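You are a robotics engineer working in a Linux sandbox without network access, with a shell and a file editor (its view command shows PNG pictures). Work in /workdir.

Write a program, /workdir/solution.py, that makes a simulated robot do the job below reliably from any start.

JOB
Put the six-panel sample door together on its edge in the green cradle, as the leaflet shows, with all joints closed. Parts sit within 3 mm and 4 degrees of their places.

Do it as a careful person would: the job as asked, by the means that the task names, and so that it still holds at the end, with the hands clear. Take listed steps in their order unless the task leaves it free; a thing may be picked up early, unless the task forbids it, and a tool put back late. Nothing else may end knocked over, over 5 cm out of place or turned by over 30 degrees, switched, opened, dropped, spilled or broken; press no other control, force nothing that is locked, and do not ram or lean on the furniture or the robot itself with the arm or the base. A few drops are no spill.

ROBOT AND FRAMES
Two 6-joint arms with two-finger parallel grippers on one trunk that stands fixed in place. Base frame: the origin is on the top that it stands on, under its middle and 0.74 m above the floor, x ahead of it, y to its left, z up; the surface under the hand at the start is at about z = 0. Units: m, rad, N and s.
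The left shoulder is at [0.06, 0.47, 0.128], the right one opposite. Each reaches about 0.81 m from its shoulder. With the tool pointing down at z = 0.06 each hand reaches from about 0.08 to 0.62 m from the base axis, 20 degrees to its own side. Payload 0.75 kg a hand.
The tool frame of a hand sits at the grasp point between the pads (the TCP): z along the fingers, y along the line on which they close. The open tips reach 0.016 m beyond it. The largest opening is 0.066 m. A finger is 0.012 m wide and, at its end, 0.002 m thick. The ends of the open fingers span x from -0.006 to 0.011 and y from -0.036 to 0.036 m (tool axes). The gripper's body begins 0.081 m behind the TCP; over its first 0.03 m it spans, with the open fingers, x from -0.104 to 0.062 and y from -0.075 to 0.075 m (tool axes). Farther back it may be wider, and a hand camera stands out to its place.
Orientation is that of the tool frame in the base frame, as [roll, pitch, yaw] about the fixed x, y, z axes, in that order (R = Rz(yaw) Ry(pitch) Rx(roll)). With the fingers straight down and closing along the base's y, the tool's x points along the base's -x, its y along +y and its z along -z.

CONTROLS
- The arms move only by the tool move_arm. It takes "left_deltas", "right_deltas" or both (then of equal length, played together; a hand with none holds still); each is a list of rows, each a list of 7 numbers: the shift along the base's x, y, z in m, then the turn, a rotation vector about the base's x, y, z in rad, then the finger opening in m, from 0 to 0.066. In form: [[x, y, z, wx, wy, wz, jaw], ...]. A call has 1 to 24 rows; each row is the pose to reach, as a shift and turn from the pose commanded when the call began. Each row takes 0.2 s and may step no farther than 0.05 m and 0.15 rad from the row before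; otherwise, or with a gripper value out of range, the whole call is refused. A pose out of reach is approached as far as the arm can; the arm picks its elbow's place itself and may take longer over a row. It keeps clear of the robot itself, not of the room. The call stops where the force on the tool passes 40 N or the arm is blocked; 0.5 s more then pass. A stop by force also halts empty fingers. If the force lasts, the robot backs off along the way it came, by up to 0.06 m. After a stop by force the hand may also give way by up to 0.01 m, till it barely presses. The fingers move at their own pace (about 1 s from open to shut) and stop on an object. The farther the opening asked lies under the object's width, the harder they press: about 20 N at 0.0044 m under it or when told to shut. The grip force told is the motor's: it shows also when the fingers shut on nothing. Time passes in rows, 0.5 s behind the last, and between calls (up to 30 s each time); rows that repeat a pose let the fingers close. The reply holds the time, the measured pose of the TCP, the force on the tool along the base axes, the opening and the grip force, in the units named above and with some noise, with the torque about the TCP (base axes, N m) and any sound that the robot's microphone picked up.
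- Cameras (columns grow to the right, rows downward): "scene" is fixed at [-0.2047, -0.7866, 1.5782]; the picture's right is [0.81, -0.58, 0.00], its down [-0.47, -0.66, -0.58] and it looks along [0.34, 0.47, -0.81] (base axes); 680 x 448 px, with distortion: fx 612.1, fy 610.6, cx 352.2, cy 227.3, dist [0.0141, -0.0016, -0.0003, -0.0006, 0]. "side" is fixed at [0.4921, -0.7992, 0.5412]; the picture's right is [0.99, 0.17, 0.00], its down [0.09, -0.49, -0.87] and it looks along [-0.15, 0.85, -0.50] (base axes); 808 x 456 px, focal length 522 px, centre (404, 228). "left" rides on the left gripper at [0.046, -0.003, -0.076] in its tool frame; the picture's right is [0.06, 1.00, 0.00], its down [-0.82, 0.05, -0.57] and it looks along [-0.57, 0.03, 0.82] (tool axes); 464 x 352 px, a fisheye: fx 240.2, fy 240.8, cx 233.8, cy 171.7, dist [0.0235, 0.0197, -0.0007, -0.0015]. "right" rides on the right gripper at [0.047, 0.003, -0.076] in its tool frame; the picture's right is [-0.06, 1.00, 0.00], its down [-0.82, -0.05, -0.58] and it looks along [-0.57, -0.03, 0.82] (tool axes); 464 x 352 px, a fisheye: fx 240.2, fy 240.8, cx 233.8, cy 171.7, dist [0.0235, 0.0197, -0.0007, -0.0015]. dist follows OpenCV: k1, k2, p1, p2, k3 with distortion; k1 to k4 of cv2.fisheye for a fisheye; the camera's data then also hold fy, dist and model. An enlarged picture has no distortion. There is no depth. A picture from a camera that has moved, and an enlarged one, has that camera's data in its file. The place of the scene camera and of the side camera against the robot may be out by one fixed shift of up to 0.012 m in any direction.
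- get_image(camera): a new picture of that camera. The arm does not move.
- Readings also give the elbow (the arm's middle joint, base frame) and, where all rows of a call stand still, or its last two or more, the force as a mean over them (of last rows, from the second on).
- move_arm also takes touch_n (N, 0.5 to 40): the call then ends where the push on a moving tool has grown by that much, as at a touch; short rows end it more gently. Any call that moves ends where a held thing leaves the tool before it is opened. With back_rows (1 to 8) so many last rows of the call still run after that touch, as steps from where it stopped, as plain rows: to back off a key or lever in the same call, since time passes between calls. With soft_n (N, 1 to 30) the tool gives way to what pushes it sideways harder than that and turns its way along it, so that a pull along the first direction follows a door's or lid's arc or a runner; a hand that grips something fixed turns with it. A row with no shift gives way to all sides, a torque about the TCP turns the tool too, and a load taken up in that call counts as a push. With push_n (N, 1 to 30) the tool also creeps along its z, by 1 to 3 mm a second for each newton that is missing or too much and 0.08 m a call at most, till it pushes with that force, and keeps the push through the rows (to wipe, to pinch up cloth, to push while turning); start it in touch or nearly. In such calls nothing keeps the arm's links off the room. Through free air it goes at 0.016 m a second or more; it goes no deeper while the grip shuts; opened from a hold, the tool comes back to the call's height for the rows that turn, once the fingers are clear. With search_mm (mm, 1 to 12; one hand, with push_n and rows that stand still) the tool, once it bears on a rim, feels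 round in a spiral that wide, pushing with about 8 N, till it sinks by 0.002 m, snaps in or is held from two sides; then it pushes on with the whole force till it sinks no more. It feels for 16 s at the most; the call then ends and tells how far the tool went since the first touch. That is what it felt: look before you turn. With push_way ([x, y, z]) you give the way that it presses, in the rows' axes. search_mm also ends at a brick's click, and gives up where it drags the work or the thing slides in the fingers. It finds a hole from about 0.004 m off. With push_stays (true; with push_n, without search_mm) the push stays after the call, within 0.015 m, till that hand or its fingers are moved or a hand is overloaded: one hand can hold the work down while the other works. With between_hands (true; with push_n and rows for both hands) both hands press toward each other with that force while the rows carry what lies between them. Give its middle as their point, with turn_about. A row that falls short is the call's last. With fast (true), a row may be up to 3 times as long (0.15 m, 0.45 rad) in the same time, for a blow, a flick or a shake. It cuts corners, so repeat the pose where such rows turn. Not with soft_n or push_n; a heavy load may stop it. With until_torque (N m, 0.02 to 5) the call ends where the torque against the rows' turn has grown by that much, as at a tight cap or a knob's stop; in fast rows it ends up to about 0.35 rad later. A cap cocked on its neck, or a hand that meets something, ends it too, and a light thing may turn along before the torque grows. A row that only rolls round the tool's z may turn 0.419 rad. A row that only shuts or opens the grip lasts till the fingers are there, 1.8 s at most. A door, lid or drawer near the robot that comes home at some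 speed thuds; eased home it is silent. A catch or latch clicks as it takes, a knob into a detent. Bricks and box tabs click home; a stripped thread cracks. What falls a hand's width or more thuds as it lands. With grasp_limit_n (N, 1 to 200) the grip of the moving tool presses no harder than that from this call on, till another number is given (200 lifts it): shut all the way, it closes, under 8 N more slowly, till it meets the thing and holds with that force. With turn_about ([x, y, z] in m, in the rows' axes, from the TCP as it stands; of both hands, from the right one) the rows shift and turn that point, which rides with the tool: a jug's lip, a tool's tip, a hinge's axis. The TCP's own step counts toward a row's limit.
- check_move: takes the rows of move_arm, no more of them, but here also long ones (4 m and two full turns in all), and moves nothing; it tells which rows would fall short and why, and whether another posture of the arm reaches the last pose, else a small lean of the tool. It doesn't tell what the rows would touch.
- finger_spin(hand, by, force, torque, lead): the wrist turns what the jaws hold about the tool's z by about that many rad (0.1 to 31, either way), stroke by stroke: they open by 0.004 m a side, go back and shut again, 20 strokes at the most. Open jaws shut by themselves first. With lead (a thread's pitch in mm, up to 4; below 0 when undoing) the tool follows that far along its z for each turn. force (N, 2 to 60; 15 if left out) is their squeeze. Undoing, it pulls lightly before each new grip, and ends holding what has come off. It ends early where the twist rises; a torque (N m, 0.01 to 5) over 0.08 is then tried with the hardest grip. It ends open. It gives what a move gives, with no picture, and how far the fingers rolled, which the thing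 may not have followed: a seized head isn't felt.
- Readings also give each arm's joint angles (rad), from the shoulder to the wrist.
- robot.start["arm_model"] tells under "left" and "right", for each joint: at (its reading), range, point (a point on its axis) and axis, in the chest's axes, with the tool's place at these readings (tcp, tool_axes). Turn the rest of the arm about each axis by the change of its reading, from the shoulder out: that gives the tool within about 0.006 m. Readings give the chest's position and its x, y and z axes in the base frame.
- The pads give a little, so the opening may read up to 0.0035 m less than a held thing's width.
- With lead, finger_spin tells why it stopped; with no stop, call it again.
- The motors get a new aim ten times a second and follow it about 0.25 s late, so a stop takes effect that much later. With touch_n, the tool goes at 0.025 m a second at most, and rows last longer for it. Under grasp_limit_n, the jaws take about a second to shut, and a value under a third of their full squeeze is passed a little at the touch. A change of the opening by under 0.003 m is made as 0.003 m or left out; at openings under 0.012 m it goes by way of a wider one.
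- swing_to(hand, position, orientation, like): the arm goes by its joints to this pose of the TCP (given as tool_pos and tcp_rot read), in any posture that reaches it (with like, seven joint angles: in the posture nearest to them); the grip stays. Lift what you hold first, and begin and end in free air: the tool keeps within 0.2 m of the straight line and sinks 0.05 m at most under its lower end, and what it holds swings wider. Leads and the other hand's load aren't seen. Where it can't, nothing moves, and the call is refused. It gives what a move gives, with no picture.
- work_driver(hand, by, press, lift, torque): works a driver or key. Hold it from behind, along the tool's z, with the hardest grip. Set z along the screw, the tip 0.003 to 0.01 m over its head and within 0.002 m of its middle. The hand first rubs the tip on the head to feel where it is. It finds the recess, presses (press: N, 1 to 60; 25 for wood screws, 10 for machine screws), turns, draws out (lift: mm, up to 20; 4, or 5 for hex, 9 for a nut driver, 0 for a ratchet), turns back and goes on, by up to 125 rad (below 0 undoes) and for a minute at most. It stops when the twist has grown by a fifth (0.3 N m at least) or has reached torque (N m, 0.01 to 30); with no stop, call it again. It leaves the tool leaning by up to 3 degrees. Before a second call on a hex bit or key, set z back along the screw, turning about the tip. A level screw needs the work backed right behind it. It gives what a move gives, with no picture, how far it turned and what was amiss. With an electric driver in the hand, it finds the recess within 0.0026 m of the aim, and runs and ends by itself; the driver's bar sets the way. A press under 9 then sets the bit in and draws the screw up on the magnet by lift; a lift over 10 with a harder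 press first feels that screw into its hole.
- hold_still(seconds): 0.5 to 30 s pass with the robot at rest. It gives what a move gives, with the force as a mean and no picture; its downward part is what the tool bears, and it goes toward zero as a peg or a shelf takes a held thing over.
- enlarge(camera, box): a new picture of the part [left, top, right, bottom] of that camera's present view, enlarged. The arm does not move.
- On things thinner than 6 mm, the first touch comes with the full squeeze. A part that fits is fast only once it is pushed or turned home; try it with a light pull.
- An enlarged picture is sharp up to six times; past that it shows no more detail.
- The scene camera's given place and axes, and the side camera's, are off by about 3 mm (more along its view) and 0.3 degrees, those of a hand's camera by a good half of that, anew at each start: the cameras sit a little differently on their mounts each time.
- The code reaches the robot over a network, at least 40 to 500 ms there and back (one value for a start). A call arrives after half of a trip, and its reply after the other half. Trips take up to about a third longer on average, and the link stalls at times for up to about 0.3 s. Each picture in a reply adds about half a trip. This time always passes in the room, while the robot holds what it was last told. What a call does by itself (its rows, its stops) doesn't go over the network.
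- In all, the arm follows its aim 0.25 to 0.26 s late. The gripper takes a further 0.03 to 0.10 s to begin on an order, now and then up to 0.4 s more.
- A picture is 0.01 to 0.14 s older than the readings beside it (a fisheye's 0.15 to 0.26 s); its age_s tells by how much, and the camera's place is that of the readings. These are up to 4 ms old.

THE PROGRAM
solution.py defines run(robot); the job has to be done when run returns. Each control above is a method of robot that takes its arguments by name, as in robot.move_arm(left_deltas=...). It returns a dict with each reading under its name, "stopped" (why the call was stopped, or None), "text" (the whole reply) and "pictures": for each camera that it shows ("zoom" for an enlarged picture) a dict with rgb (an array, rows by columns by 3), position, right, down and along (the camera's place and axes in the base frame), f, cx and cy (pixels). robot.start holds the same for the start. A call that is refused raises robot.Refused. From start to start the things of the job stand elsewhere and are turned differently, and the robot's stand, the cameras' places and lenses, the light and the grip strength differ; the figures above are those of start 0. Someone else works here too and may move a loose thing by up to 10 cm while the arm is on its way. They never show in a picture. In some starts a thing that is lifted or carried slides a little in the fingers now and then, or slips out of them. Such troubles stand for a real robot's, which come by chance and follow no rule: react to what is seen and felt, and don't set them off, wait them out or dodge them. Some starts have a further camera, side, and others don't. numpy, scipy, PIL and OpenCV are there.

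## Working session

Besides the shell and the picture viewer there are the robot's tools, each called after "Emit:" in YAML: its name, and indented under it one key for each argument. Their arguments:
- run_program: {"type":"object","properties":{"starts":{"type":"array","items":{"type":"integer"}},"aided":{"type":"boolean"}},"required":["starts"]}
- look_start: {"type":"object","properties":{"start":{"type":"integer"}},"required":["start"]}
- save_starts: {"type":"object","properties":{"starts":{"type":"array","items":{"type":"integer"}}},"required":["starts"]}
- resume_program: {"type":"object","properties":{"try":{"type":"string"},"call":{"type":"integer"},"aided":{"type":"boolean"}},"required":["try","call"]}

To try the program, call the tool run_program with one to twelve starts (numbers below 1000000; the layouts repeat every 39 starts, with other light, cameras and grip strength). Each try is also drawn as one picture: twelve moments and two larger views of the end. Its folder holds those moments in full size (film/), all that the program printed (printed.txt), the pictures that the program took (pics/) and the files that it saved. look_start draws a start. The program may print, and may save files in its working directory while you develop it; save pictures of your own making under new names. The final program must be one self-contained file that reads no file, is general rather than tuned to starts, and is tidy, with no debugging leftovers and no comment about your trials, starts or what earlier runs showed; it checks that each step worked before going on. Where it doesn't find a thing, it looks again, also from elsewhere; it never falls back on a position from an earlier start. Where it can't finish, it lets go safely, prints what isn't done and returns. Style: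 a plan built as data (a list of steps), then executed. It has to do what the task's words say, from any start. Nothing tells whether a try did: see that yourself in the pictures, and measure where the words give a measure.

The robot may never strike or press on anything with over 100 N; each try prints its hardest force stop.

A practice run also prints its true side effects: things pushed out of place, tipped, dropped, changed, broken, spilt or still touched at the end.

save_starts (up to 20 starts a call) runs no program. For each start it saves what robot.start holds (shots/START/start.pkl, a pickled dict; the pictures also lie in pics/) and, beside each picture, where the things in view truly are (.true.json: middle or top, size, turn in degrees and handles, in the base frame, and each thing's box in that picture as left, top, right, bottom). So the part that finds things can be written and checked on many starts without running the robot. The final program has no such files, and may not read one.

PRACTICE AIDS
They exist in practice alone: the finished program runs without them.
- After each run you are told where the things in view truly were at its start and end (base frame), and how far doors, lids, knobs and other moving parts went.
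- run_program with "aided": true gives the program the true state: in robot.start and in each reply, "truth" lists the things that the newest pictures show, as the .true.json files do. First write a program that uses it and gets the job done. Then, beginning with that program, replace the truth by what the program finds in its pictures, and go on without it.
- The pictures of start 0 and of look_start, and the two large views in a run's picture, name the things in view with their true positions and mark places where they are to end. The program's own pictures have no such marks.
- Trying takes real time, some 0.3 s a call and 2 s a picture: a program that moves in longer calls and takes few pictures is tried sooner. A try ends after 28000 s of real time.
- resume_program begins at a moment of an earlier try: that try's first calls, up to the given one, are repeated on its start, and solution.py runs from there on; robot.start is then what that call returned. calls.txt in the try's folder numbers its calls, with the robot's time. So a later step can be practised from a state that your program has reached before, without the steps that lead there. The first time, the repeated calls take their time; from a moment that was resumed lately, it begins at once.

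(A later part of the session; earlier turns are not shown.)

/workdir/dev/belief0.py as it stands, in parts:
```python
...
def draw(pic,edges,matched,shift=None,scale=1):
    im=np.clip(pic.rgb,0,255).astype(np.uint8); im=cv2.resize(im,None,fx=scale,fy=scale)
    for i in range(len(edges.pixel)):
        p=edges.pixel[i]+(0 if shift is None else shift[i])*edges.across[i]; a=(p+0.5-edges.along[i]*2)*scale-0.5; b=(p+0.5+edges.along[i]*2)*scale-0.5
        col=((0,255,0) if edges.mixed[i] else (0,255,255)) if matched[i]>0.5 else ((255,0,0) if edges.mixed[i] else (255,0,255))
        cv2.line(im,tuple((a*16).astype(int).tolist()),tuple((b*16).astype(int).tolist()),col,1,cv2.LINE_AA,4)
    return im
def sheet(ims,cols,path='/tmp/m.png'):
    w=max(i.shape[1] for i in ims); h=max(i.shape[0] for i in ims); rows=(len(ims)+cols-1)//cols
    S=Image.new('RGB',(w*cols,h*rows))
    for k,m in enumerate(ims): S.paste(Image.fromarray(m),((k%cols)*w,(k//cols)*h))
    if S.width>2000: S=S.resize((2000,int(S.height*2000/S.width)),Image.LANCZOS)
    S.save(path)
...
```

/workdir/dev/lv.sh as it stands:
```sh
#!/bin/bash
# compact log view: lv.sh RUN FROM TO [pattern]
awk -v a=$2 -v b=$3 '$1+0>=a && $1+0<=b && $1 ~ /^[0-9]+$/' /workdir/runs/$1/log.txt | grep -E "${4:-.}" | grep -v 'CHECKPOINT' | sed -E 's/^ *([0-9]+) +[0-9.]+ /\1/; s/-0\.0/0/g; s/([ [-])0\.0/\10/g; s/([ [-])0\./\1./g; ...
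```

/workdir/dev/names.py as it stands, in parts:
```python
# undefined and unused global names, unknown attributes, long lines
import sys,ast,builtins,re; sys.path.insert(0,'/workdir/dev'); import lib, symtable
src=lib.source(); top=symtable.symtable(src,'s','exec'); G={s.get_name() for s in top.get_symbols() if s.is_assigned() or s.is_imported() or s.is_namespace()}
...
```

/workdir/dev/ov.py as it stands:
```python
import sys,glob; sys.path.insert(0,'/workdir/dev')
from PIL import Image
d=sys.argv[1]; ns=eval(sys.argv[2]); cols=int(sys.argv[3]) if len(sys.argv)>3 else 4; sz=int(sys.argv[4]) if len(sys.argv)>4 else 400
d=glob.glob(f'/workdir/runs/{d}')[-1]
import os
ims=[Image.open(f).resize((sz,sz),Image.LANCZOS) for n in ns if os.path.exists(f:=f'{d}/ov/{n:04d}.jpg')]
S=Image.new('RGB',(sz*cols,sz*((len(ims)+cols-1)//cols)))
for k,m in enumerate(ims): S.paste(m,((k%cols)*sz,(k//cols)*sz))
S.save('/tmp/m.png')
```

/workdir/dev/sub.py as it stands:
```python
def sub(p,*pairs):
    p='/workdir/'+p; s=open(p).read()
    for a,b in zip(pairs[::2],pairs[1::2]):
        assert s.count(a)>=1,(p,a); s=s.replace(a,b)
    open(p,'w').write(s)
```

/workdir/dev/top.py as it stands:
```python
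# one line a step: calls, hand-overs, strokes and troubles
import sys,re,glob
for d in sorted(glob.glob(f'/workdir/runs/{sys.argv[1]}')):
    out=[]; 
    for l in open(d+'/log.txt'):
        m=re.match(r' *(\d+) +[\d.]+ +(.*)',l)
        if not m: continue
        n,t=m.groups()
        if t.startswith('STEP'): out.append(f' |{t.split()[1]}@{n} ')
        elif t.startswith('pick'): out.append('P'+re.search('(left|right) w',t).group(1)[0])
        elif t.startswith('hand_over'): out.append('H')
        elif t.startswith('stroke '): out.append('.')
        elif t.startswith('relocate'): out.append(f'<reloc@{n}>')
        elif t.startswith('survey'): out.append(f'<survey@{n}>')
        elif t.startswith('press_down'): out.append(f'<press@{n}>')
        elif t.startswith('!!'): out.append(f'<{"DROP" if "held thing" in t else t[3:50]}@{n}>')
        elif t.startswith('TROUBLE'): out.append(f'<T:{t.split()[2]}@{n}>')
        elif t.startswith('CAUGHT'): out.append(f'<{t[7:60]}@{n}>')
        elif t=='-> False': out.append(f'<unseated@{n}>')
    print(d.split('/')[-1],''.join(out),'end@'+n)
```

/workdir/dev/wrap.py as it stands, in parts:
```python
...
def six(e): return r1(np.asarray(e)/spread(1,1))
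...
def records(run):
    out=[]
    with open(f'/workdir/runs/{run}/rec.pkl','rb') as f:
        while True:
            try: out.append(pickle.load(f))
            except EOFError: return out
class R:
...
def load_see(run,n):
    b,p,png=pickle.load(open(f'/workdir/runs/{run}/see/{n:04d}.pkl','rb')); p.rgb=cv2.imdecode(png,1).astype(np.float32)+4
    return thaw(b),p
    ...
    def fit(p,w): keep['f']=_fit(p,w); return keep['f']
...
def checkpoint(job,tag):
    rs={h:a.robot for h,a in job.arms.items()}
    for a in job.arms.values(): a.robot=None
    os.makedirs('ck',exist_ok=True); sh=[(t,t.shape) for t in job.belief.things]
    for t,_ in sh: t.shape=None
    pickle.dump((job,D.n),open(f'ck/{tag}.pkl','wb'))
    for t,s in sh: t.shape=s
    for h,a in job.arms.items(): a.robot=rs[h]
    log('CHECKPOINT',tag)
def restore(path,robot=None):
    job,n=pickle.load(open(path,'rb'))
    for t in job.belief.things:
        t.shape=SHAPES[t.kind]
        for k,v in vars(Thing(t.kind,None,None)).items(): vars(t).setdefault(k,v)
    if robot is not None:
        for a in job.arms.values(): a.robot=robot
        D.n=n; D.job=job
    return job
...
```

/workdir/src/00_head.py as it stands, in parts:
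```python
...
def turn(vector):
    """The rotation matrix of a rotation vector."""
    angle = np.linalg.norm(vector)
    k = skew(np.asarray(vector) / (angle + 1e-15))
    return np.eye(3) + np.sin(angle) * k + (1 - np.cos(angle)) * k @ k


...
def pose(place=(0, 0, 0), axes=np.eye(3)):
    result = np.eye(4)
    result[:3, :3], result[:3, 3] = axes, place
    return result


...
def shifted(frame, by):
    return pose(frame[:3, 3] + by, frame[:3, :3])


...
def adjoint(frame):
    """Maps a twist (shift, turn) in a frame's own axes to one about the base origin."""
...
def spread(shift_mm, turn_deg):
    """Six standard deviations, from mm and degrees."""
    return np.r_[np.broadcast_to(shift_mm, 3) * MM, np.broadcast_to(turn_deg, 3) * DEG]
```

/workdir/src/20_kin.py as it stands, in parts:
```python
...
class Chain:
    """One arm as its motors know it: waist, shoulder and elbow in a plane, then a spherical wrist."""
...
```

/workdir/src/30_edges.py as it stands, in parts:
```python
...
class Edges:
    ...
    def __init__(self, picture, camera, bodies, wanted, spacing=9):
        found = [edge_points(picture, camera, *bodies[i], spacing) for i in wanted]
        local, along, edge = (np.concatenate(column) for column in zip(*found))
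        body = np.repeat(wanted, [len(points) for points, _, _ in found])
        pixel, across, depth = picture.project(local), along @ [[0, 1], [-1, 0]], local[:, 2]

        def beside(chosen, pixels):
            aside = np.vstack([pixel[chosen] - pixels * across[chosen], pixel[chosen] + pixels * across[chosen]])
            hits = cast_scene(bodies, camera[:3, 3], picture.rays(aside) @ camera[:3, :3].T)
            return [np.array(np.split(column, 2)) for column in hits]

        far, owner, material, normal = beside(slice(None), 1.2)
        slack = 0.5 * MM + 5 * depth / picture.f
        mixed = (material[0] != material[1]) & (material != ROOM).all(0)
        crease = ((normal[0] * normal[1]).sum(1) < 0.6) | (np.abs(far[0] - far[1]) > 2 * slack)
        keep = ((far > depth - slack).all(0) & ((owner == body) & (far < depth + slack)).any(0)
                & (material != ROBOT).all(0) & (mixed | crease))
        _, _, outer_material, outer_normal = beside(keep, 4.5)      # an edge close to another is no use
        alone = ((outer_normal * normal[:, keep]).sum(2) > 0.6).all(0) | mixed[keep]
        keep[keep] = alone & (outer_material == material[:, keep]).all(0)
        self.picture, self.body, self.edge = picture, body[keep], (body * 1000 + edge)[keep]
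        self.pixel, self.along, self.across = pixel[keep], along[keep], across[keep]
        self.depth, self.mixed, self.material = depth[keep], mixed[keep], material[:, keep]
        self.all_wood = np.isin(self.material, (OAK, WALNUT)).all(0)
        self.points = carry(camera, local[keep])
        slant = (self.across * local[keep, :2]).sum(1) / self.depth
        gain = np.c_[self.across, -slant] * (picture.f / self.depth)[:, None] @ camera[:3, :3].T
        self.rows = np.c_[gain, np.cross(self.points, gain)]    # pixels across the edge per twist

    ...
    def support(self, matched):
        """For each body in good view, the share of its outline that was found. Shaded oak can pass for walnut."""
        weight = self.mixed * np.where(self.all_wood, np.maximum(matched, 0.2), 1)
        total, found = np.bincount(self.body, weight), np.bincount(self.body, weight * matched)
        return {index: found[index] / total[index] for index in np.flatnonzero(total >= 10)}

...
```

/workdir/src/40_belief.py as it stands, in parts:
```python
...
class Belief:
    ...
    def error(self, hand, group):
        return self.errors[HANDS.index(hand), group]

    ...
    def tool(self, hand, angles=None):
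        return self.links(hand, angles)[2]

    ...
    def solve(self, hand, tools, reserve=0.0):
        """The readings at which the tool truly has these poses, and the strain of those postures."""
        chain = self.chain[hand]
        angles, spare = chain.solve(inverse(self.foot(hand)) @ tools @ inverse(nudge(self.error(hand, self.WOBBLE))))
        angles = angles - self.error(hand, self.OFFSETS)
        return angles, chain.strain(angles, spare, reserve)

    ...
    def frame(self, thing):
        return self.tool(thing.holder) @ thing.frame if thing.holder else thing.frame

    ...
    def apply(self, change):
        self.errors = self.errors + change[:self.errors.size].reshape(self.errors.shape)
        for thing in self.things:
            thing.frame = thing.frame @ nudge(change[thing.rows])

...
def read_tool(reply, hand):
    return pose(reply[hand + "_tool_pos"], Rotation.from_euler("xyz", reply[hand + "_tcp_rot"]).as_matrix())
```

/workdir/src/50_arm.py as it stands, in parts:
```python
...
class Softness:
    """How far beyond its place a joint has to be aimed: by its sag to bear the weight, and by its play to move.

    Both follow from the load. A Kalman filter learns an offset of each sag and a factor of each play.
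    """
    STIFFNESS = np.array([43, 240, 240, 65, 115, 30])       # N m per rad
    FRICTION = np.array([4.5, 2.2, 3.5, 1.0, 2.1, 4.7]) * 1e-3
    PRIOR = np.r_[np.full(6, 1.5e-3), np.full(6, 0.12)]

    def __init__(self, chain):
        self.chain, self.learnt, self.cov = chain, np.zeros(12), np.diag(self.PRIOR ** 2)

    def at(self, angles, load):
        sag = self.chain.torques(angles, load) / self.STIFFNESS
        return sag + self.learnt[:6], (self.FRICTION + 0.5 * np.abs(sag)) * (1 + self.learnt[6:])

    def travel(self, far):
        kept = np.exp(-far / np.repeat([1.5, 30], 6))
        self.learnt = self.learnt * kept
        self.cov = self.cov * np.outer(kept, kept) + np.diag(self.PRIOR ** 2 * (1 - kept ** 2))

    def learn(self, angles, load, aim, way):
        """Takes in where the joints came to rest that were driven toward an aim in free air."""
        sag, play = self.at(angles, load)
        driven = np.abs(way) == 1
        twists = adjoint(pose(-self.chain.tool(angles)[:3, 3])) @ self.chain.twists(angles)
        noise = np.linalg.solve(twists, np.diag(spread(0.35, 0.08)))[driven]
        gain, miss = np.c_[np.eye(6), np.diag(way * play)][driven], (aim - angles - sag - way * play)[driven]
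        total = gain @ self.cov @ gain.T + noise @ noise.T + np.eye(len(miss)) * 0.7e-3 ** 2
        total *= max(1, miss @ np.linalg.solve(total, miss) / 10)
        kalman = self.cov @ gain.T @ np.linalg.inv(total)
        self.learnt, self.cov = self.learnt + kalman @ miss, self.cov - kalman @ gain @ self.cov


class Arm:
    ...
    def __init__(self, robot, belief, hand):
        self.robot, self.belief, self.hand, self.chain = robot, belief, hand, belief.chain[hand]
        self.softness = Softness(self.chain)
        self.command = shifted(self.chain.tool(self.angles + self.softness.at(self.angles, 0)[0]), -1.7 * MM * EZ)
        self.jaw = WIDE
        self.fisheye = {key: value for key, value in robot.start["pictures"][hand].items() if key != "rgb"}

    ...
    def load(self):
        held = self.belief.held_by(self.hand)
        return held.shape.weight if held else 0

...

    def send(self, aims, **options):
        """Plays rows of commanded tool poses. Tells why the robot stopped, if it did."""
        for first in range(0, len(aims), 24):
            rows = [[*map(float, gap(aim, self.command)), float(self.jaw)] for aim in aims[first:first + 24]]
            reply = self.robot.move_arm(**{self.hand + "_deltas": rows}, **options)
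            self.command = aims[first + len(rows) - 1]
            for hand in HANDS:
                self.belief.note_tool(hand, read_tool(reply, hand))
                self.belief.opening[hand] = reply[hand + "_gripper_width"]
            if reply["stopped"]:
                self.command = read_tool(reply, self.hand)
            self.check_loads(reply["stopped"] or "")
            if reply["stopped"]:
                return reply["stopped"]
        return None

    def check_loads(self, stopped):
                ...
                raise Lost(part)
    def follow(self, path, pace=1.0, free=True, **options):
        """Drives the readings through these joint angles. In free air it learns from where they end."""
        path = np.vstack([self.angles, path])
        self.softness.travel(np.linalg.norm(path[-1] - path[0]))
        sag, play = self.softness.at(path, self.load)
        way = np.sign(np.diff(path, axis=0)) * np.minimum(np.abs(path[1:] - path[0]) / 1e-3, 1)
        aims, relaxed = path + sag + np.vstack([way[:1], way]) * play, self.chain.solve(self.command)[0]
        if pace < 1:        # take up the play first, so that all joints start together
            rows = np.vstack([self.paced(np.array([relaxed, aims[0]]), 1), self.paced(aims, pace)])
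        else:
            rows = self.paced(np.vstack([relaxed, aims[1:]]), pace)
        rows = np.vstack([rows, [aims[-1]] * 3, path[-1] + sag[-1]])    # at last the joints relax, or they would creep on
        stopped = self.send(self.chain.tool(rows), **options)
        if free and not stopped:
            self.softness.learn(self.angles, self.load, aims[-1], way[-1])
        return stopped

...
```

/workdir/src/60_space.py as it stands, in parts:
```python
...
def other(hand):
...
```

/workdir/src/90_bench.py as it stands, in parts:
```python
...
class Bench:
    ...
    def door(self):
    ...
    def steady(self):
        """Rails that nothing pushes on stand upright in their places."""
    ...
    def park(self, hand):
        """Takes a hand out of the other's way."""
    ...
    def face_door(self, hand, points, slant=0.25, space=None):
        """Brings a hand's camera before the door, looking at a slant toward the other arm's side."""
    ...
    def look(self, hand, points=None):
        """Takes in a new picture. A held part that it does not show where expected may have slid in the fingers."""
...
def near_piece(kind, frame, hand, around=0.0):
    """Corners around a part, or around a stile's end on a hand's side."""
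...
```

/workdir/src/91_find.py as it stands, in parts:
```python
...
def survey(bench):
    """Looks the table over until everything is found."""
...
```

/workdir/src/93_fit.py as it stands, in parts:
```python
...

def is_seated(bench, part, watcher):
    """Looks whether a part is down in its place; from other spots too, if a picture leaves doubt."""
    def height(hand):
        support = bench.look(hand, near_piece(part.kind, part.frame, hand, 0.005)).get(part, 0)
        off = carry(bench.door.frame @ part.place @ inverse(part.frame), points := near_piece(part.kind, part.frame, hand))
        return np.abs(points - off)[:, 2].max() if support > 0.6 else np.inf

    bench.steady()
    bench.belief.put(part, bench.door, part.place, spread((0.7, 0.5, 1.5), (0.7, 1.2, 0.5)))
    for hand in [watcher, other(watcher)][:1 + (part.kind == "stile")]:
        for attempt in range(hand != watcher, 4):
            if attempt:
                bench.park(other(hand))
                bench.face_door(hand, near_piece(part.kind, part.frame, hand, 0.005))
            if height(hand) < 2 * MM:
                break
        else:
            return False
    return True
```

```bash
cd /workdir; python - <<'EOF'
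import sys; sys.path.insert(0,'/workdir/dev')
from sub import sub
sub('dev/top.py',"""        elif t.startswith('TROUBLE'): out.append(f'<T:{t.split()[2]}@{n}>')
        elif t.startswith('CAUGHT'): out.append(f'<{t[7:60]}@{n}>')
""","""        elif t.startswith('CAUGHT'):
            w=t.split(': ',1)[-1]; w='lost '+w.split(' is ')[0][2:] if 'not where' in w else 'nogo' if 'not go in' in w else 'nopick' if 'lies so' in w else 'nohold' if 'not held' in w else w[:30]
            if out[-1]!=f'<{w}@{n}>': out.append(f'<{w}@{n}>')
""","""out.append(f'<reloc@{n}>')""","out.append('R')","""out.append(f'<survey@{n}>')""","out.append('S')")
EOF
W=150 dev/lv.sh 023_start9 58 104 | grep -v '^[0-9]* *settle' | cut -c1-130 | head -48
```

```text
58 jaw l 66 -> 66.0 F 0
60 see l dT [2.0 .4] 
61 jaw l 44 -> 44.0 F 0
63 see l dT [.3 .3] 
67 push l lag [.7 1.4 -1.6 .1 -.1 0] F [-.5 1.3 -1.1] 
68 see l dT [.8 .1] 
71 jaw l 0 -> 31.6 F 32.2
72 !! left stopped in row 7 (left hand): the held thing left the tool; the commanded pose is now the measured one [] F [-.2 0 -.8]
72 TROUBLE in pick a stile is not where it was
72CAUGHT bottom stile: a stile is not where it was
72relocate bottom stile stile
79 examine
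83find_groove stile
83 stripes stile
85 see r dT [1.1 .3] 
86 -> 048815727
86 stripes stile
88 see r dT [1.3 .2] 
89 -> .34554458
89pick stile cost 6.4 left w32 at [-30 -3 0] z[.17 .98 00] meet [355 22 193] next w20 at [15 0 6] z[-.50 00 -.87]
90 grasp left stile
91 jaw l 66 -> 65.6 F 0
93 see l dT [1.1 .2] 
94 jaw l 44 -> 43.6 F .1
96 see l dT [.3 .2] 
100 push l lag [.8 -.9 10.2 -.4 -.7 -.3] F [.2 1.1 -1.2] 
101 see l dT [.8 .2] 
102 jaw l 44 -> 43.6 F 0
103 push l lag [2.0 -2.5 12.6 -.9 -1.0 -.2] F [.1 -.5 .1] 
103 TROUBLE in grasp a stile is not where it was
103 TROUBLE in pick a stile is not where it was
103CAUGHT bottom stile: a stile is not where it was
103relocate bottom stile stile
```

```bash
cd /workdir; cat > /tmp/t.py <<'EOF'
import sys; sys.path.insert(0,'/workdir/dev')
from wrap import *
for run in ('023_start9','023_start4'):
    rec=records(run); st=rec[0][1]; ch={h:Chain(st,h) for h in HANDS}; show=0
    for r in rec:
        if r[0]=='call' and r[2]=='move_arm':
            o=r[4]
            if o['stopped'] or 'out of reach' in o['text']:
                print(run,r[1],[l for l in o['text'].splitlines() if 'reach' in l or 'stopped' in l]); show=5; h='left' if 'left_deltas' in r[3] else 'right'
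                q=ch[h].solve(read_tool(o,h))[0]; s=Softness(ch[h]); print('  sag here',six(gap(ch[h].tool(q+s.at(q,0)[0]),ch[h].tool(q))),'less play',six(gap(ch[h].tool(q+s.at(q,0)[0]-np.sign(s.at(q,0)[0])*np.minimum(abs(s.at(q,0)[0]),s.at(q,0)[1])),ch[h].tool(q))))
        if r[0]=='follow' and show and r[2]==h and r[10]:
            show-=1; print('   ',r[1],six(gap(ch[h].tool(r[7]),ch[h].tool(r[5][-1]))))
EOF
python /tmp/t.py
```

```text
023_start9 72 ['stopped in row 7 (left hand): the held thing left the tool; the commanded pose is now the measured one']
  sag here [2.4 -3.3 15.5 -1.5 -1.0 0.1] less play [0.5 -0.7 5.1 -0.5 -0.3 0.0]
    73 [2.7 -1.4 14.7 0.6 -1.5 -0.4]
    92 [0.6 -3.0 11.7 -0.9 -0.9 -0.6]
    95 [2.5 -2.0 14.5 -1.1 -1.0 -0.2]
    97 [1.2 -1.0 13.4 -0.8 -0.8 -0.5]
    98 [2.8 -2.0 11.8 -1.1 -1.0 -0.2]
023_start4 155 ['stopped in row 11 (left hand): the held thing left the tool; the commanded pose is now the measured one']
  sag here [2.1 -0.7 5.9 -0.4 -1.0 -0.1] less play [0.3 0.0 1.3 -0.1 -0.2 -0.0]
    156 [2.3 -0.5 5.7 0.0 -0.5 0.8]
    158 [2.0 -0.7 5.9 0.3 -0.6 0.4]
    160 [1.7 -0.5 3.4 -0.5 0.3 0.9]
    162 [2.8 -0.7 3.9 -0.7 -0.1 0.5]
    164 [2.4 -0.2 4.2 -0.7 0.1 0.7]
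023_start4 272 ['stopped in row 8 (left hand): the held thing left the tool; the commanded pose is now the measured one']
  sag here [3.4 -0.3 4.4 -0.1 -1.0 0.0] less play [0.4 -0.0 0.8 -0.0 -0.2 -0.0]
    273 [2.2 -0.9 1.9 0.4 -0.3 0.1]
    275 [4.7 -0.4 2.5 0.8 -0.2 -0.2]
    277 [4.3 -0.8 2.7 -0.3 -0.6 0.1]
    279 [3.6 0.3 3.9 -0.3 -0.6 -0.0]
    281 [2.2 -0.4 3.2 -0.6 -0.9 -0.3]
023_start4 519 ['left hand out of reach, approached as far as the arm can: row 9 (row 9: joint 5 at its end (1 is at the shoulder); short by 0.003 m and 0.0 rad)']
  sag here [-1.9 1.5 13.9 -1.3 -1.3 -0.0] less play [-0.7 0.7 4.9 -0.4 -0.4 -0.0]
    523 [3.6 0.1 -6.1 0.8 -0.1 0.8]
    539 [3.7 -0.7 -2.8 -0.9 -0.9 0.2]
    543 [2.6 -1.8 -3.4 0.6 -0.3 0.5]
    546 [2.3 -0.7 -3.3 0.8 -0.4 0.2]
    548 [2.3 0.4 -3.3 0.7 -0.4 0.4]
```

```bash
cd /workdir; cat > /tmp/e.py <<'EOF'
import sys; sys.path.insert(0,'/workdir/dev')
from sub import sub
sub('src/50_arm.py',
'''    Both follow from the load. A Kalman filter learns an offset of each sag and a factor of each play.
''','''    Both follow from the load. A Kalman filter learns an offset of each sag, a factor of each play, and by
    how much the robot's commanded pose differs from the noted one (a shift, and a turn in the tool's axes).
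''',
'''self.chain, self.learnt, self.cov = chain, np.zeros(12), np.diag(self.PRIOR ** 2)''',
'''self.chain, self.learnt, self.cov = chain, np.zeros(12), np.diag(np.r_[self.PRIOR ** 2, np.zeros(6)])''',
'''        self.cov = self.cov * np.outer(kept, kept) + np.diag(self.PRIOR ** 2 * (1 - kept ** 2))
''','''        kept = np.r_[kept, np.ones(6)]
        self.cov = self.cov * np.outer(kept, kept) + np.diag(np.r_[self.PRIOR, np.zeros(6)] ** 2 * (1 - kept ** 2))

    def doubt_command(self):
        self.cov[12:, 12:] += np.diag(spread(4, 0.8) ** 2)
''',
'''"""Takes in where the joints came to rest that were driven toward an aim in free air."""''',
'''"""Takes in where joints came to rest that were driven toward an aim in free air. Gives the command's error."""''',
'''        driven = np.abs(way) == 1
        twists = adjoint(pose(-self.chain.tool(angles)[:3, 3])) @ self.chain.twists(angles)
        noise = np.linalg.solve(twists, np.diag(spread(0.35, 0.08)))[driven]
        gain, miss = np.c_[np.eye(6), np.diag(way * play)][driven], (aim - angles - sag - way * play)[driven]
''','''        driven, tool = np.abs(way) == 1, self.chain.tool(angles)
        joints = np.linalg.inv(adjoint(pose(-tool[:3, 3])) @ self.chain.twists(angles))
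        noise = (joints * spread(0.35, 0.08))[driven]
        gain = np.c_[np.eye(6), np.diag(way * play), -joints[:, :3], -joints[:, 3:] @ tool[:3, :3]][driven]
        miss = (aim - angles - sag - way * play)[driven]
''',
'''        self.learnt, self.cov = self.learnt + kalman @ miss, self.cov - kalman @ gain @ self.cov
''','''        self.learnt, self.cov = self.learnt + kalman[:12] @ miss, self.cov - kalman @ gain @ self.cov
        return kalman[12:] @ miss
''',
'''        self.command = shifted(self.chain.tool(self.angles + self.softness.at(self.angles, 0)[0]), -1.7 * MM * EZ)
''','''        self.command = self.guess_command()
''',
'''    def send(self, aims''','''    def guess_command(self):
        """At the start and after a stop the robot is told to stay where it is, which the readings show only roughly."""
        self.softness.doubt_command()
        return shifted(self.chain.tool(self.angles + self.softness.at(self.angles, self.load)[0]), -1.7 * MM * EZ)

    def send(self, aims''',
'''            if reply["stopped"]:
                self.command = read_tool(reply, self.hand)
            self.check_loads(reply["stopped"] or "")
            if reply["stopped"]:
                return reply["stopped"]
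''','''            stopped = reply["stopped"] or ("out of reach" if "out of reach" in reply["text"] else "")
            if stopped:
                self.command = self.guess_command()
            self.check_loads(stopped)
            if stopped:
                return stopped
''',
'''            self.softness.learn(self.angles, self.load, aims[-1], way[-1])
''','''            error = self.softness.learn(self.angles, self.load, aims[-1], way[-1])
            self.command = shifted(self.command, error[:3]) @ pose(axes=turn(error[3:]))
''')
sub('dev/wrap.py',"    if robot is not None:\n        for a in job.arms.values(): a.robot=robot\n","    for a in job.arms.values():\n        if len(a.softness.cov)==12: a.softness.cov=np.pad(a.softness.cov,(0,6))\n    if robot is not None:\n        for a in job.arms.values(): a.robot=robot\n")
EOF
python /tmp/e.py; W=140 dev/lv.sh 023_start4 420 530 'pick|stroke|let_go|!!|->|see.*off|CAUGHT|find|is_seated' | grep -v 'settle' | tail -42 | head -34
```

```text
420pick large panel cost 11.1 right w14 at [18 0 4] z[-.50 00 -.87] meet [360 -19 313] next w14 at [-35 0 -5] z[-.34 00 .94]
422 jaw r 66 -> 66.0 F .1
425 jaw r 26 -> 26.0 F 0
432 jaw r 0 -> 13.1 F 27.1
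437 jaw l 66 -> 66.0 F .1
440 jaw l 26 -> 26.0 F 0
450 jaw l 0 -> 13.3 F 27.1
450 let_go right
451 jaw r 25 -> 25.1 F 0
457 see l *largep:9 dT [1.1 .1] slip [.9 -.4 1.2 .2 -5.0 -.2] off [1.3 3.8 182.2 -.3 -5.8 -.2]
459 see r leafle:5 *largep:9 dT [.6 .3] slip [-5.5 .1 1.3 -.1 -.9 .3] off [7.0 4.5 182.8 -.2 -6.8 -.4]
460 see l *largep:9 dT [.2 .1] slip [-.2 -.2 -.1 .1 -.1 -.2] off [7.1 4.4 182.8 -.5 -6.9 -.2]
462 see r *largep:9 dT [.1 .2] slip [-.3 .1 .2 -.1 .1 -.1] off [.1 3.8 162.4 -.5 -.2 0]
463 see l *largep:9 dT [.1 .1] slip [0 -.1 0 .1 0 0] off [.1 3.6 162.3 -.6 -.2 -.1]
463stroke [152] aim [0 0]
468see r *largep:9 dT [.1 0] slip [.1 .1 .3 -.4 .4 -.1] off [.3 2.3 147.6 0 -.2 -.1]
469see l *largep:9 dT [.2 .1] slip [0 0 -.1 .3 0 .1] off [.3 2.1 147.6 -.3 -.3 -.3]
469stroked True [.5 2.3 147.2 .5 1.6 147.9]
469stroke [132] aim [0 .2]
474see r *largep:9 dT [.2 .2] slip [0 0 -.2 .4 -.2 -.5] off [.2 .6 126.9 -1.2 -.5 0]
475see l *largep:9 dT [0 .1] slip [.1 -.1 -.1 .1 0 .3] off [.1 .7 126.9 -1.1 -.5 -.3]
475stroked True [.4 .3 126.3 .4 -.2 127.4]
477see r *largep:9 middle:1 dT [.1 .1] slip [0 0 .1 .1 -.3 -.1] off [1.9 -.4 41.1 -.8 -.8 -.3]
478see l *largep:8 dT [.4 .1] slip [-.1 -.1 .2 0 -.1 .1] off [1.8 -.5 41.1 -.7 -.9 -.5]
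478let_go left
479 jaw l 25 -> 25.1 F .1
481is_seated large panel right
482 see r leafle:5 dT [.3 0] off [-.3 -.5 1.4 -.1 -1.4 .2]
484 see r largep:5 dT [1.1 .1] off [-.7 0 .7 -.5 -1.5 .1]
486 see r largep:5 dT [1.0 .2] off [-.7 .2 .5 -.6 -1.3 .3]
488 see r leafle:5 dT [1.4 .3] off [-.8 0 .6 -.6 -1.2 .3]
488 -> False
488CAUGHT lower left panel: a large panel is not where it was
488 find_in_door lower left panel
```

```bash
cd /workdir; python dev/ov.py 023_start4 "[477,482,484,486,488,593]" 3 500
```

```text
(no output)
```

View /tmp/m.png

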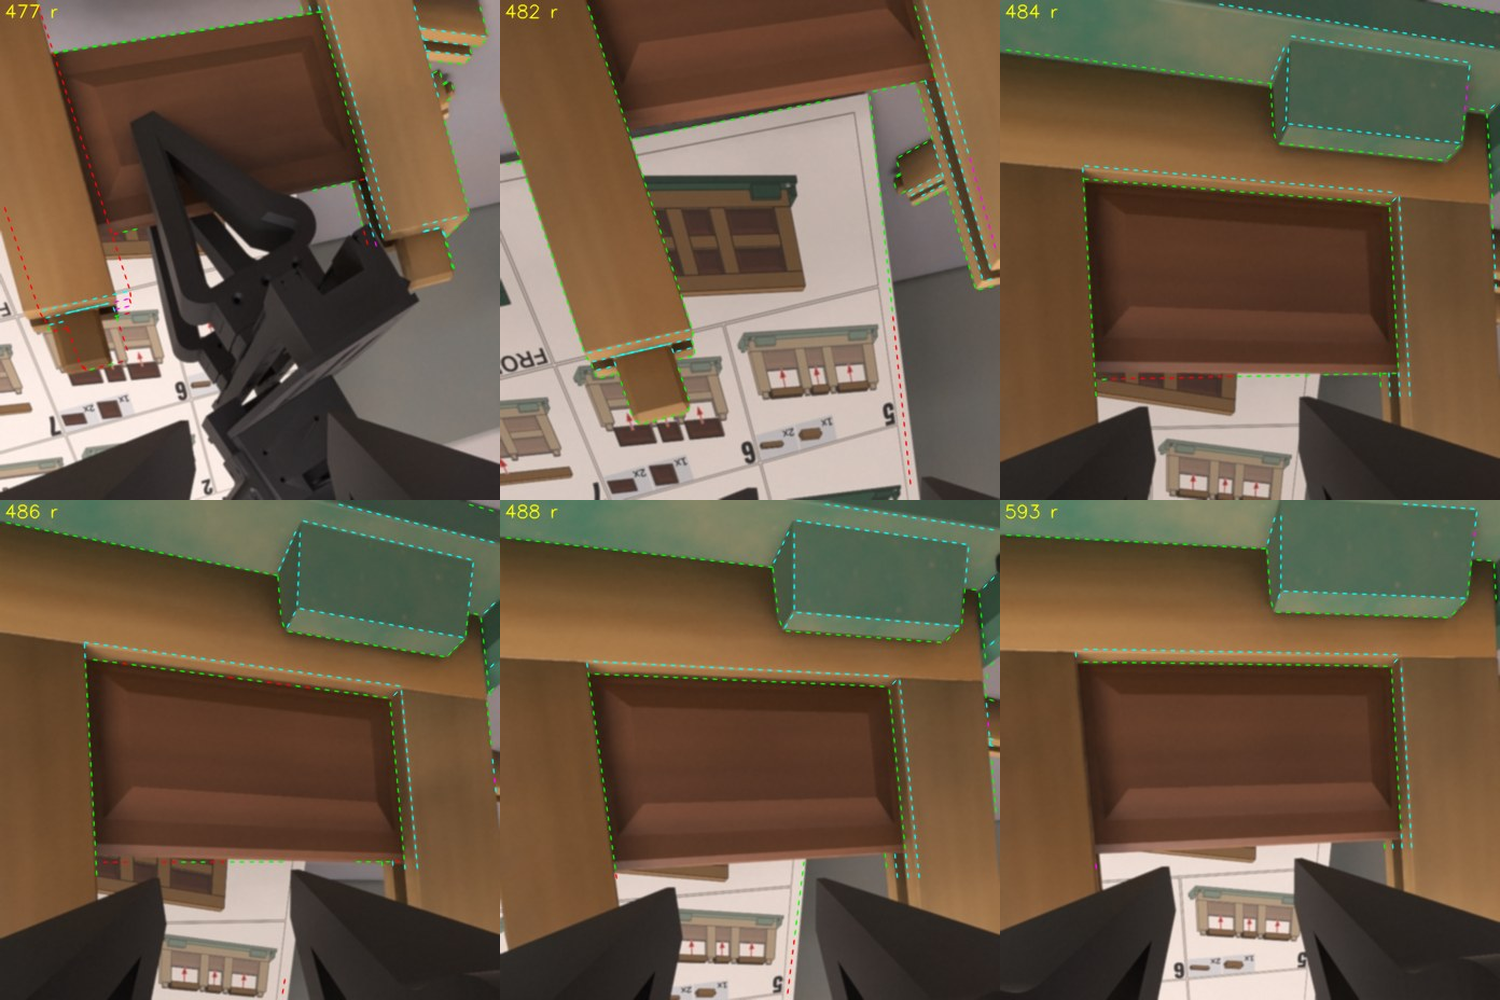

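```bash
cd /workdir; cat > /tmp/e.py <<'EOF'
import sys; sys.path.insert(0,'/workdir/dev')
from sub import sub
sub('src/30_edges.py','(normal[0] * normal[1]).sum(1) < 0.6)','(normal[0] * normal[1]).sum(1) < 0.95)','.sum(2) > 0.6).all(0)','.sum(2) > 0.95).all(0)',
'''share of its outline that was found. Shaded oak can pass for walnut."""
        weight = self.mixed * np.where(self.all_wood, np.maximum(matched, 0.2), 1)
''','''share of its edges that was found. Those within wood may not show."""
        weight = np.where(self.all_wood, np.maximum(matched, 0.2), self.mixed)
''')
EOF
python /tmp/e.py; cat > /tmp/t.py <<'EOF'
import sys; sys.path.insert(0,'/workdir/dev')
from wrap import *
ims=[]
for run,n in (('023_start4',482),('023_start4',484),('023_start4',593),('023_start4',468),('023_start7',869),('023_start10',866)):
    b,p=load_see(run,n)
    if n in(482,484,593):
        t=[t for t in b.things if t.place is not None and 'panel' in t.kind][0]; b.put(t,b.things[0],t.place,spread((.7,.5,4),(.7,1.2,.5)))
    f=b.fit(p,range(len(b.things))); b.apply(f.change); f=b.fit(p,range(len(b.things)))
    print({b.things[i].kind:round(float(v),2) for i,v in f.support.items()})
    if n in(482,484,593): print(six(gap(t.frame,b.things[0].frame@t.place)))
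    ims.append(cv2.resize(draw(p,f.edges,f.matched),(600,600)))
sheet(ims,3)
EOF
ls runs/023_start7/see | tail -3; ls runs/023_start10/see | tail -5; python /tmp/t.py
```

```text
0866.pkl
0869.pkl
0871.pkl
0861.pkl
0865.pkl
0867.pkl
0870.pkl
0872.pkl
{'leaflet': 0.68, 'large panel': 0.67, 'long muntin': 0.9, 'end rail': 0.87, 'middle rail': 0.9}
[0.4 0.1 -0.4 0.3 -0.2 -0.5]
{'cradle': 0.85, 'large panel': 0.72, 'stile': 0.87, 'end rail': 0.9, 'middle rail': 0.94}
[0.8 -0.6 -0.2 0.1 -0.1 -0.3]
{'cradle': 0.93, 'stile': 0.89, 'end rail': 0.91, 'large panel': 0.75}
[0.7 -0.4 0.1 -0.1 -0.4 -0.2]
{'leaflet': 0.77, 'large panel': 0.85, 'long muntin': 0.93, 'end rail': 0.88, 'middle rail': 0.89}
{'rest': 0.88, 'large panel': 0.68, 'small panel': 0.72, 'stile': 0.95, 'middle rail': 0.9, 'end rail': 0.94, 'short muntin': 0.87, 'long muntin': 0.86}Traceback (most recent call last):
  File "/tmp/t.py", line 5, in <module>
    b,p=load_see(run,n)
        ~~~~~~~~^^^^^^^
  File "/workdir/dev/wrap.py", line 72, in load_see
    b,p,png=pickle.load(open(f'/workdir/runs/{run}/see/{n:04d}.pkl','rb')); p.rgb=cv2.imdecode(png,1).astype(np.float32)+4
                        ~~~~^^^^^^^^^^^^^^^^^^^^^^^^^^^^^^^^^^^^^^^^^^^^^
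FileNotFoundError: [Errno 2] No such file or directory: '/workdir/runs/023_start10/see/0866.pkl'
```

```bash
cd /workdir; sed -i 's/866)/865)/' /tmp/t.py; python /tmp/t.py | tail -1
```

```text
{'cradle': 0.94, 'leaflet': 0.0, 'small panel': 0.76, 'large panel': 0.74, 'stile': 0.86, 'end rail': 0.95, 'middle rail': 0.92, 'long muntin': 0.82, 'short muntin': 0.86}
```

View /tmp/m.png

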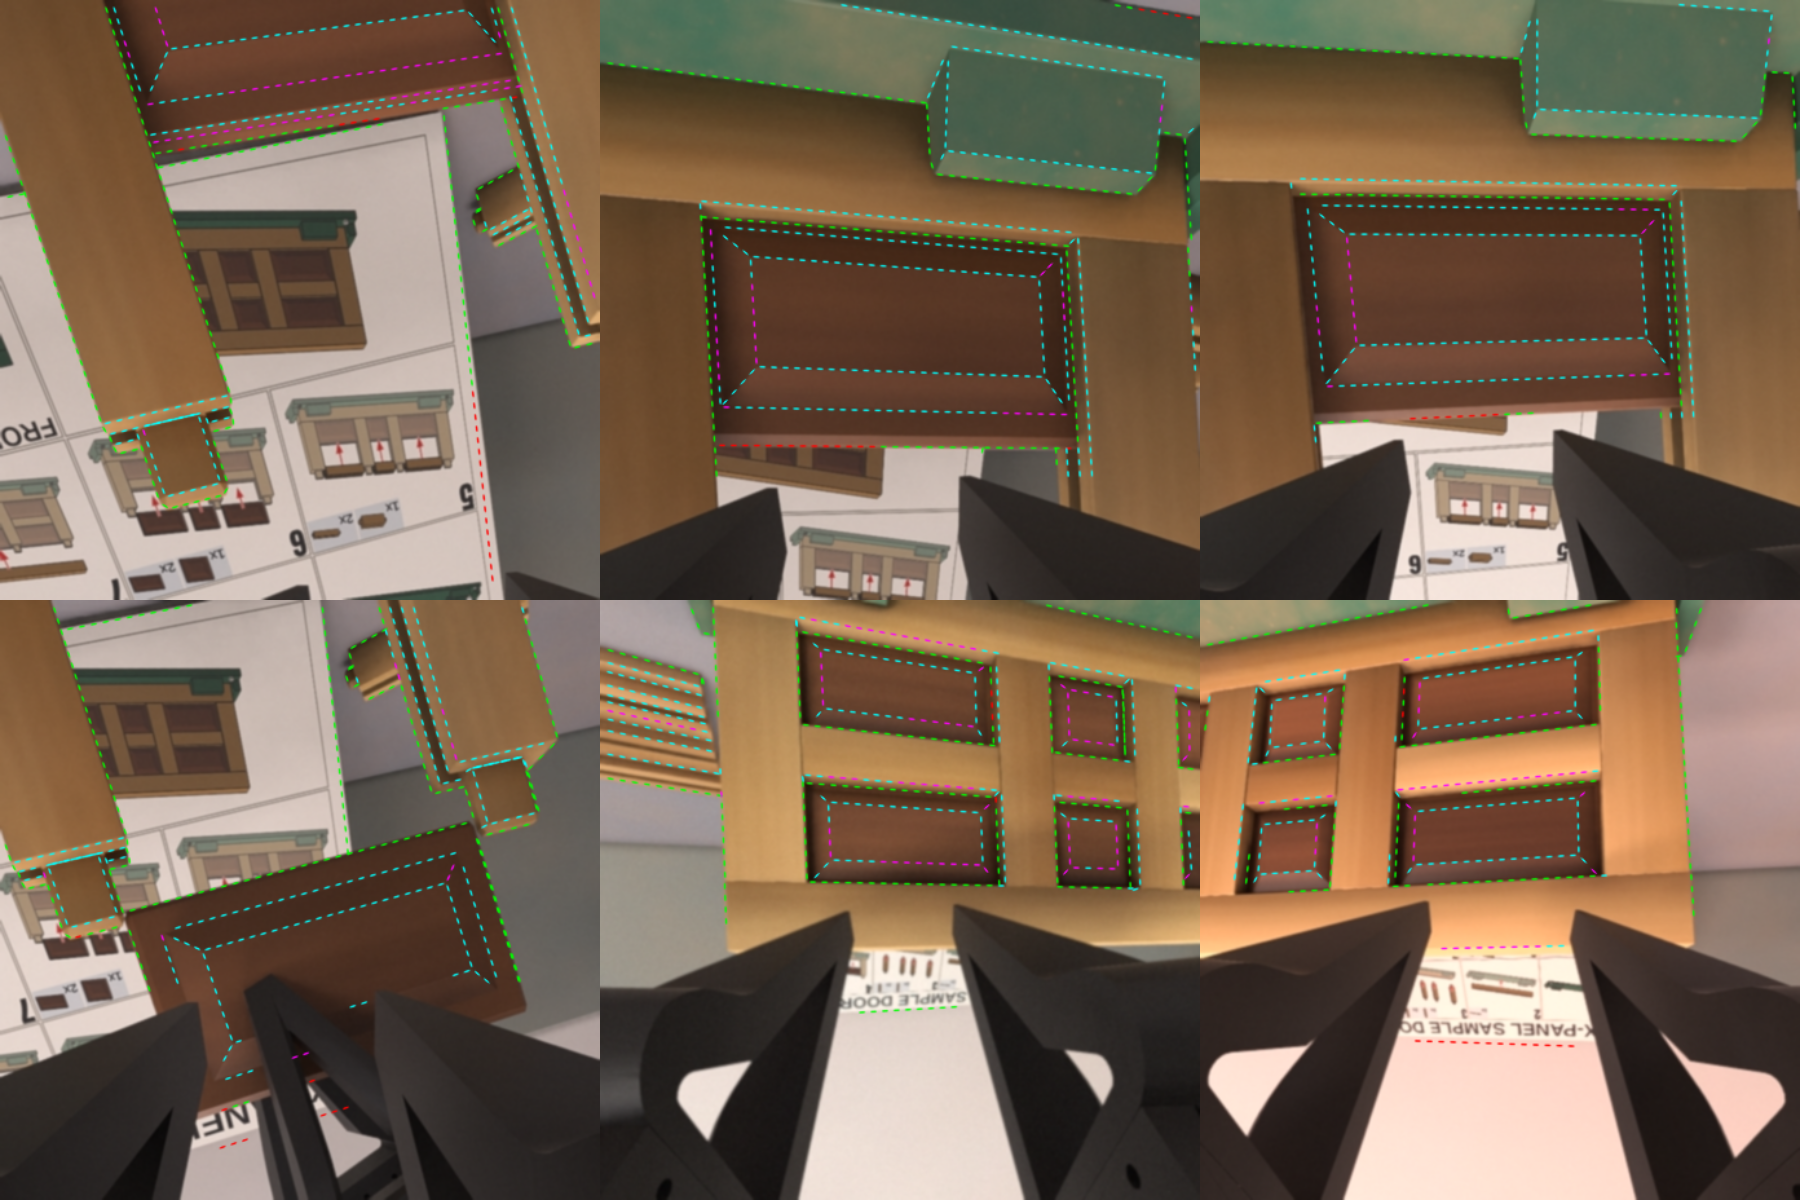

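```bash
cd /workdir; cat > /tmp/e.py <<'EOF'
import sys; sys.path.insert(0,'/workdir/dev')
from sub import sub
s=open('/workdir/src/93_fit.py').read(); i=s.index('def is_seated(')
open('/workdir/src/93_fit.py','w').write(s[:i]+'''def is_seated(bench, part, watcher):
    """Looks whether a part is down in its place; from other spots too, if a picture leaves doubt."""
    def piece(hand, around=0.0):
        return near_piece(part.kind, bench.door.frame @ part.place, hand, around)

    def seen_down(hand):
        bench.belief.put(part, bench.door, shifted(part.place, 3 * MM * EZ), spread((0.7, 0.5, 4), (0.7, 1.2, 0.5)))
        support = bench.look(hand, piece(hand, 0.005)).get(part, 0)
        return support > 0.55 and np.abs(near_piece(part.kind, part.frame, hand) - piece(hand))[:, 2].max() < 2 * MM

    bench.steady()
    for hand in [watcher, other(watcher)][:1 + (part.kind == "stile")]:
        for attempt in range(hand != watcher, 4):
            if attempt:
                bench.park(other(hand))
                bench.face_door(hand, piece(hand, 0.005))
            if seen_down(hand):
                break
        else:
            return False
    return True
''')
EOF
python /tmp/e.py; for r in "023_start10 463 553" "023_start7 408 520" "023_start14 422 735"; do echo $r; W=140 dev/lv.sh $r 'pick|stroke|CAUGHT' | sed 's/stroked//; s/aim//' | awk '/stroke \[/{printf "%s ",$0; next}{print}' | sed 's/stroke//' | cut -c1-110; done
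```

```text
023_start10 463 553
463pick long muntin cost .9 left w20 at [-20 0 0] z[-.17 00 -.98]
483 [88]  [0 0] 489 True [1.0 .8 81.2 1.0 1.3 80.6]
489 [75, 68]  [0 .2] 493 False [3.0 1.2 60.6 2.0 .8 75.7]
493 [75, 68]  [.4 .2] 501 False [2.0 1.1 63.9 1.5 .6 75.2]
504 [88]  [-.2 .2] 510 True [.9 0 78.9 .9 -.6 78.5]
510 [75, 68]  [-.2 0] 515 False [2.1 .7 58.2 .8 .3 75.5]
516CAUGHT left muntin: the left muntin does not go in
526 [88]  [0 0] 531 True [1.3 1.7 81.4 1.3 1.4 81.8]
531 [75, 68]  [0 0] 537 False [2.8 .4 59.7 1.7 .3 76.0]
537 [75, 68]  [-.2 0] 546 True [.6 -.4 63.0 .6 -.6 62.7]
553CAUGHT middle muntin: no short muntin lies so that it can be taken and fitted
553pick short muntin cost 19.4 left w20 at [-22 0 4] z[-.17 00 -.98] meet [323 72 217] next w20 at [11 0 0] z[
023_start7 408 520
408pick long muntin cost .9 left w20 at [0 0 0] z[.17 00 -.98]
430 [88]  [0 0] 434 True [.7 1.0 81.2 .7 .7 81.9]
434 [75, 68]  [0 0] 440 False [-.9 -.6 75.7 -3.1 .5 53.4]
440 [75, 68]  [.2 0] 448 False [2.8 .7 58.3 1.4 .6 75.8]
451 [88]  [.2 0] 457 True [.2 -1.0 81.5 .2 -.2 81.8]
457 [75, 68]  [.6 0] 461 False [3.0 .1 55.5 1.1 .2 76.0]
461 [75, 68]  [.2 0] 468 False [4.1 .4 52.5 1.6 .5 76.4]
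472CAUGHT left muntin: the left muntin does not go in
482 [88]  [0 0] 487 True [-.2 1.0 81.6 -.2 1.4 81.6]
487 [75, 68]  [0 0] 492 False [-1.0 -.3 76.5 -3.5 .2 52.5]
492 [75, 68]  [.4 0] 499 False [3.3 .3 54.0 1.3 .3 75.8]
502 [88]  [0 .2] 508 True [.2 -.1 81.5 .2 -.1 81.6]
508 [75, 68]  [-.2 0] 513 True [.3 .2 63.8 .3 .2 63.6]
520pick short muntin cost 7.0 left w20 at [-11 0 7] z[-.50 00 -.87]
023_start14 422 735
422pick long muntin cost 1.0 left w20 at [0 0 0] z[.17 00 -.98]
443 [88]  [0 0] 448 True [-.8 .4 81.1 -.8 .4 80.2]
448 [75, 68]  [0 0] 454 False [3.6 -.3 52.6 1.3 .1 75.9]
455CAUGHT left muntin: the left muntin does not go in
465 [88]  [0 0] 470 True [1.1 1.3 81.4 1.1 1.4 81.7]
470 [75, 68]  [0 0] 476 False [-1.0 -.4 75.7 -3.1 0 53.6]
476 [75, 68]  [.4 .2] 485 False [3.2 1.4 55.6 1.4 .2 75.8]
488 [88]  [0 .2] 494 True [-1.0 -1.0 80.1 -1.0 -.8 79.7]
494 [75, 68]  [.4 .2] 499 True [-.1 .5 61.0 -.1 -.1 60.9]
506pick short muntin cost 8.1 left w20 at [11 0 7] z[.50 00 -.87]
529 [88]  [0 0] 534 True [1.0 1.4 82.9 1.0 1.8 82.8]
534 [75, 68]  [0 0] 538 False [.7 .4 73.1 .6 .9 74.8]
538 [75, 68]  [-.4 0] 545 False [.6 .2 72.7 .5 .3 74.9]
548 [88]  [-.2 0] 553 True [-.7 -.1 80.8 -.7 0 80.1]
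553 [75, 68]  [-.8 0] 559 False [.1 -.4 73.0 .1 -.2 74.7]
559 [75, 68]  [-1.0 0] 568 True [-.8 -.3 58.9 -.8 -.5 58.6]
575pick long muntin cost 6.2 left w20 at [20 0 3] z[-.77 00 -.64] meet [261 30 276] next w20 at [-20 0 0] z[-.
619 [88]  [0 0] 625 True [.8 -1.4 82.2 .8 -1.4 82.6]
625 [75, 68]  [0 -.2] 630 False [-.6 1.0 74.7 -.7 .7 68.9]
630 [75, 68]  [-.4 -.2] 639 False [-.7 1.0 74.5 -.7 .8 71.8]
642 [88]  [.2 -.2] 648 True [.1 -.1 80.1 .1 -.4 80.3]
648 [75, 68]  [-.6 0] 654 False [-1.0 .5 75.0 -1.0 .4 72.2]
654 [75, 68]  [1.0 -.2] 662 False [.9 .6 64.0 .3 .6 75.6]
665 [88]  [.2 -.2] 670 True [-.6 .6 81.1 -.6 .1 81.1]
670 [75, 68]  [-1.2 0] 674 False [-1.8 .5 75.2 -1.9 .5 70.4]
674 [75, 68]  [1.4 0] 683 False [3.0 0 55.0 1.1 .2 76.3]
686 [88]  [0 0] 691 True [.4 -.8 81.4 .4 -.6 81.7]
691 [75, 68]  [1.2 -.2] 695 False [3.4 -1.0 55.4 1.4 -.3 76.7]
695 [75, 68]  [-1.0 -.2] 704 False [-2.1 1.5 76.5 -4.8 .4 51.3]
708CAUGHT right muntin: the right muntin does not go in
717 [88]  [0 0] 722 True [-.4 1.0 80.8 -.4 .6 80.2]
722 [75, 68]  [0 0] 728 True [.2 -.5 61.9 .2 -1.1 62.6]
735pick large panel cost 6.0 right w14 at [18 0 0] z[-.77 00 -.64] meet [370 -2 325] next w14 at [-18 0 0] z[.
```

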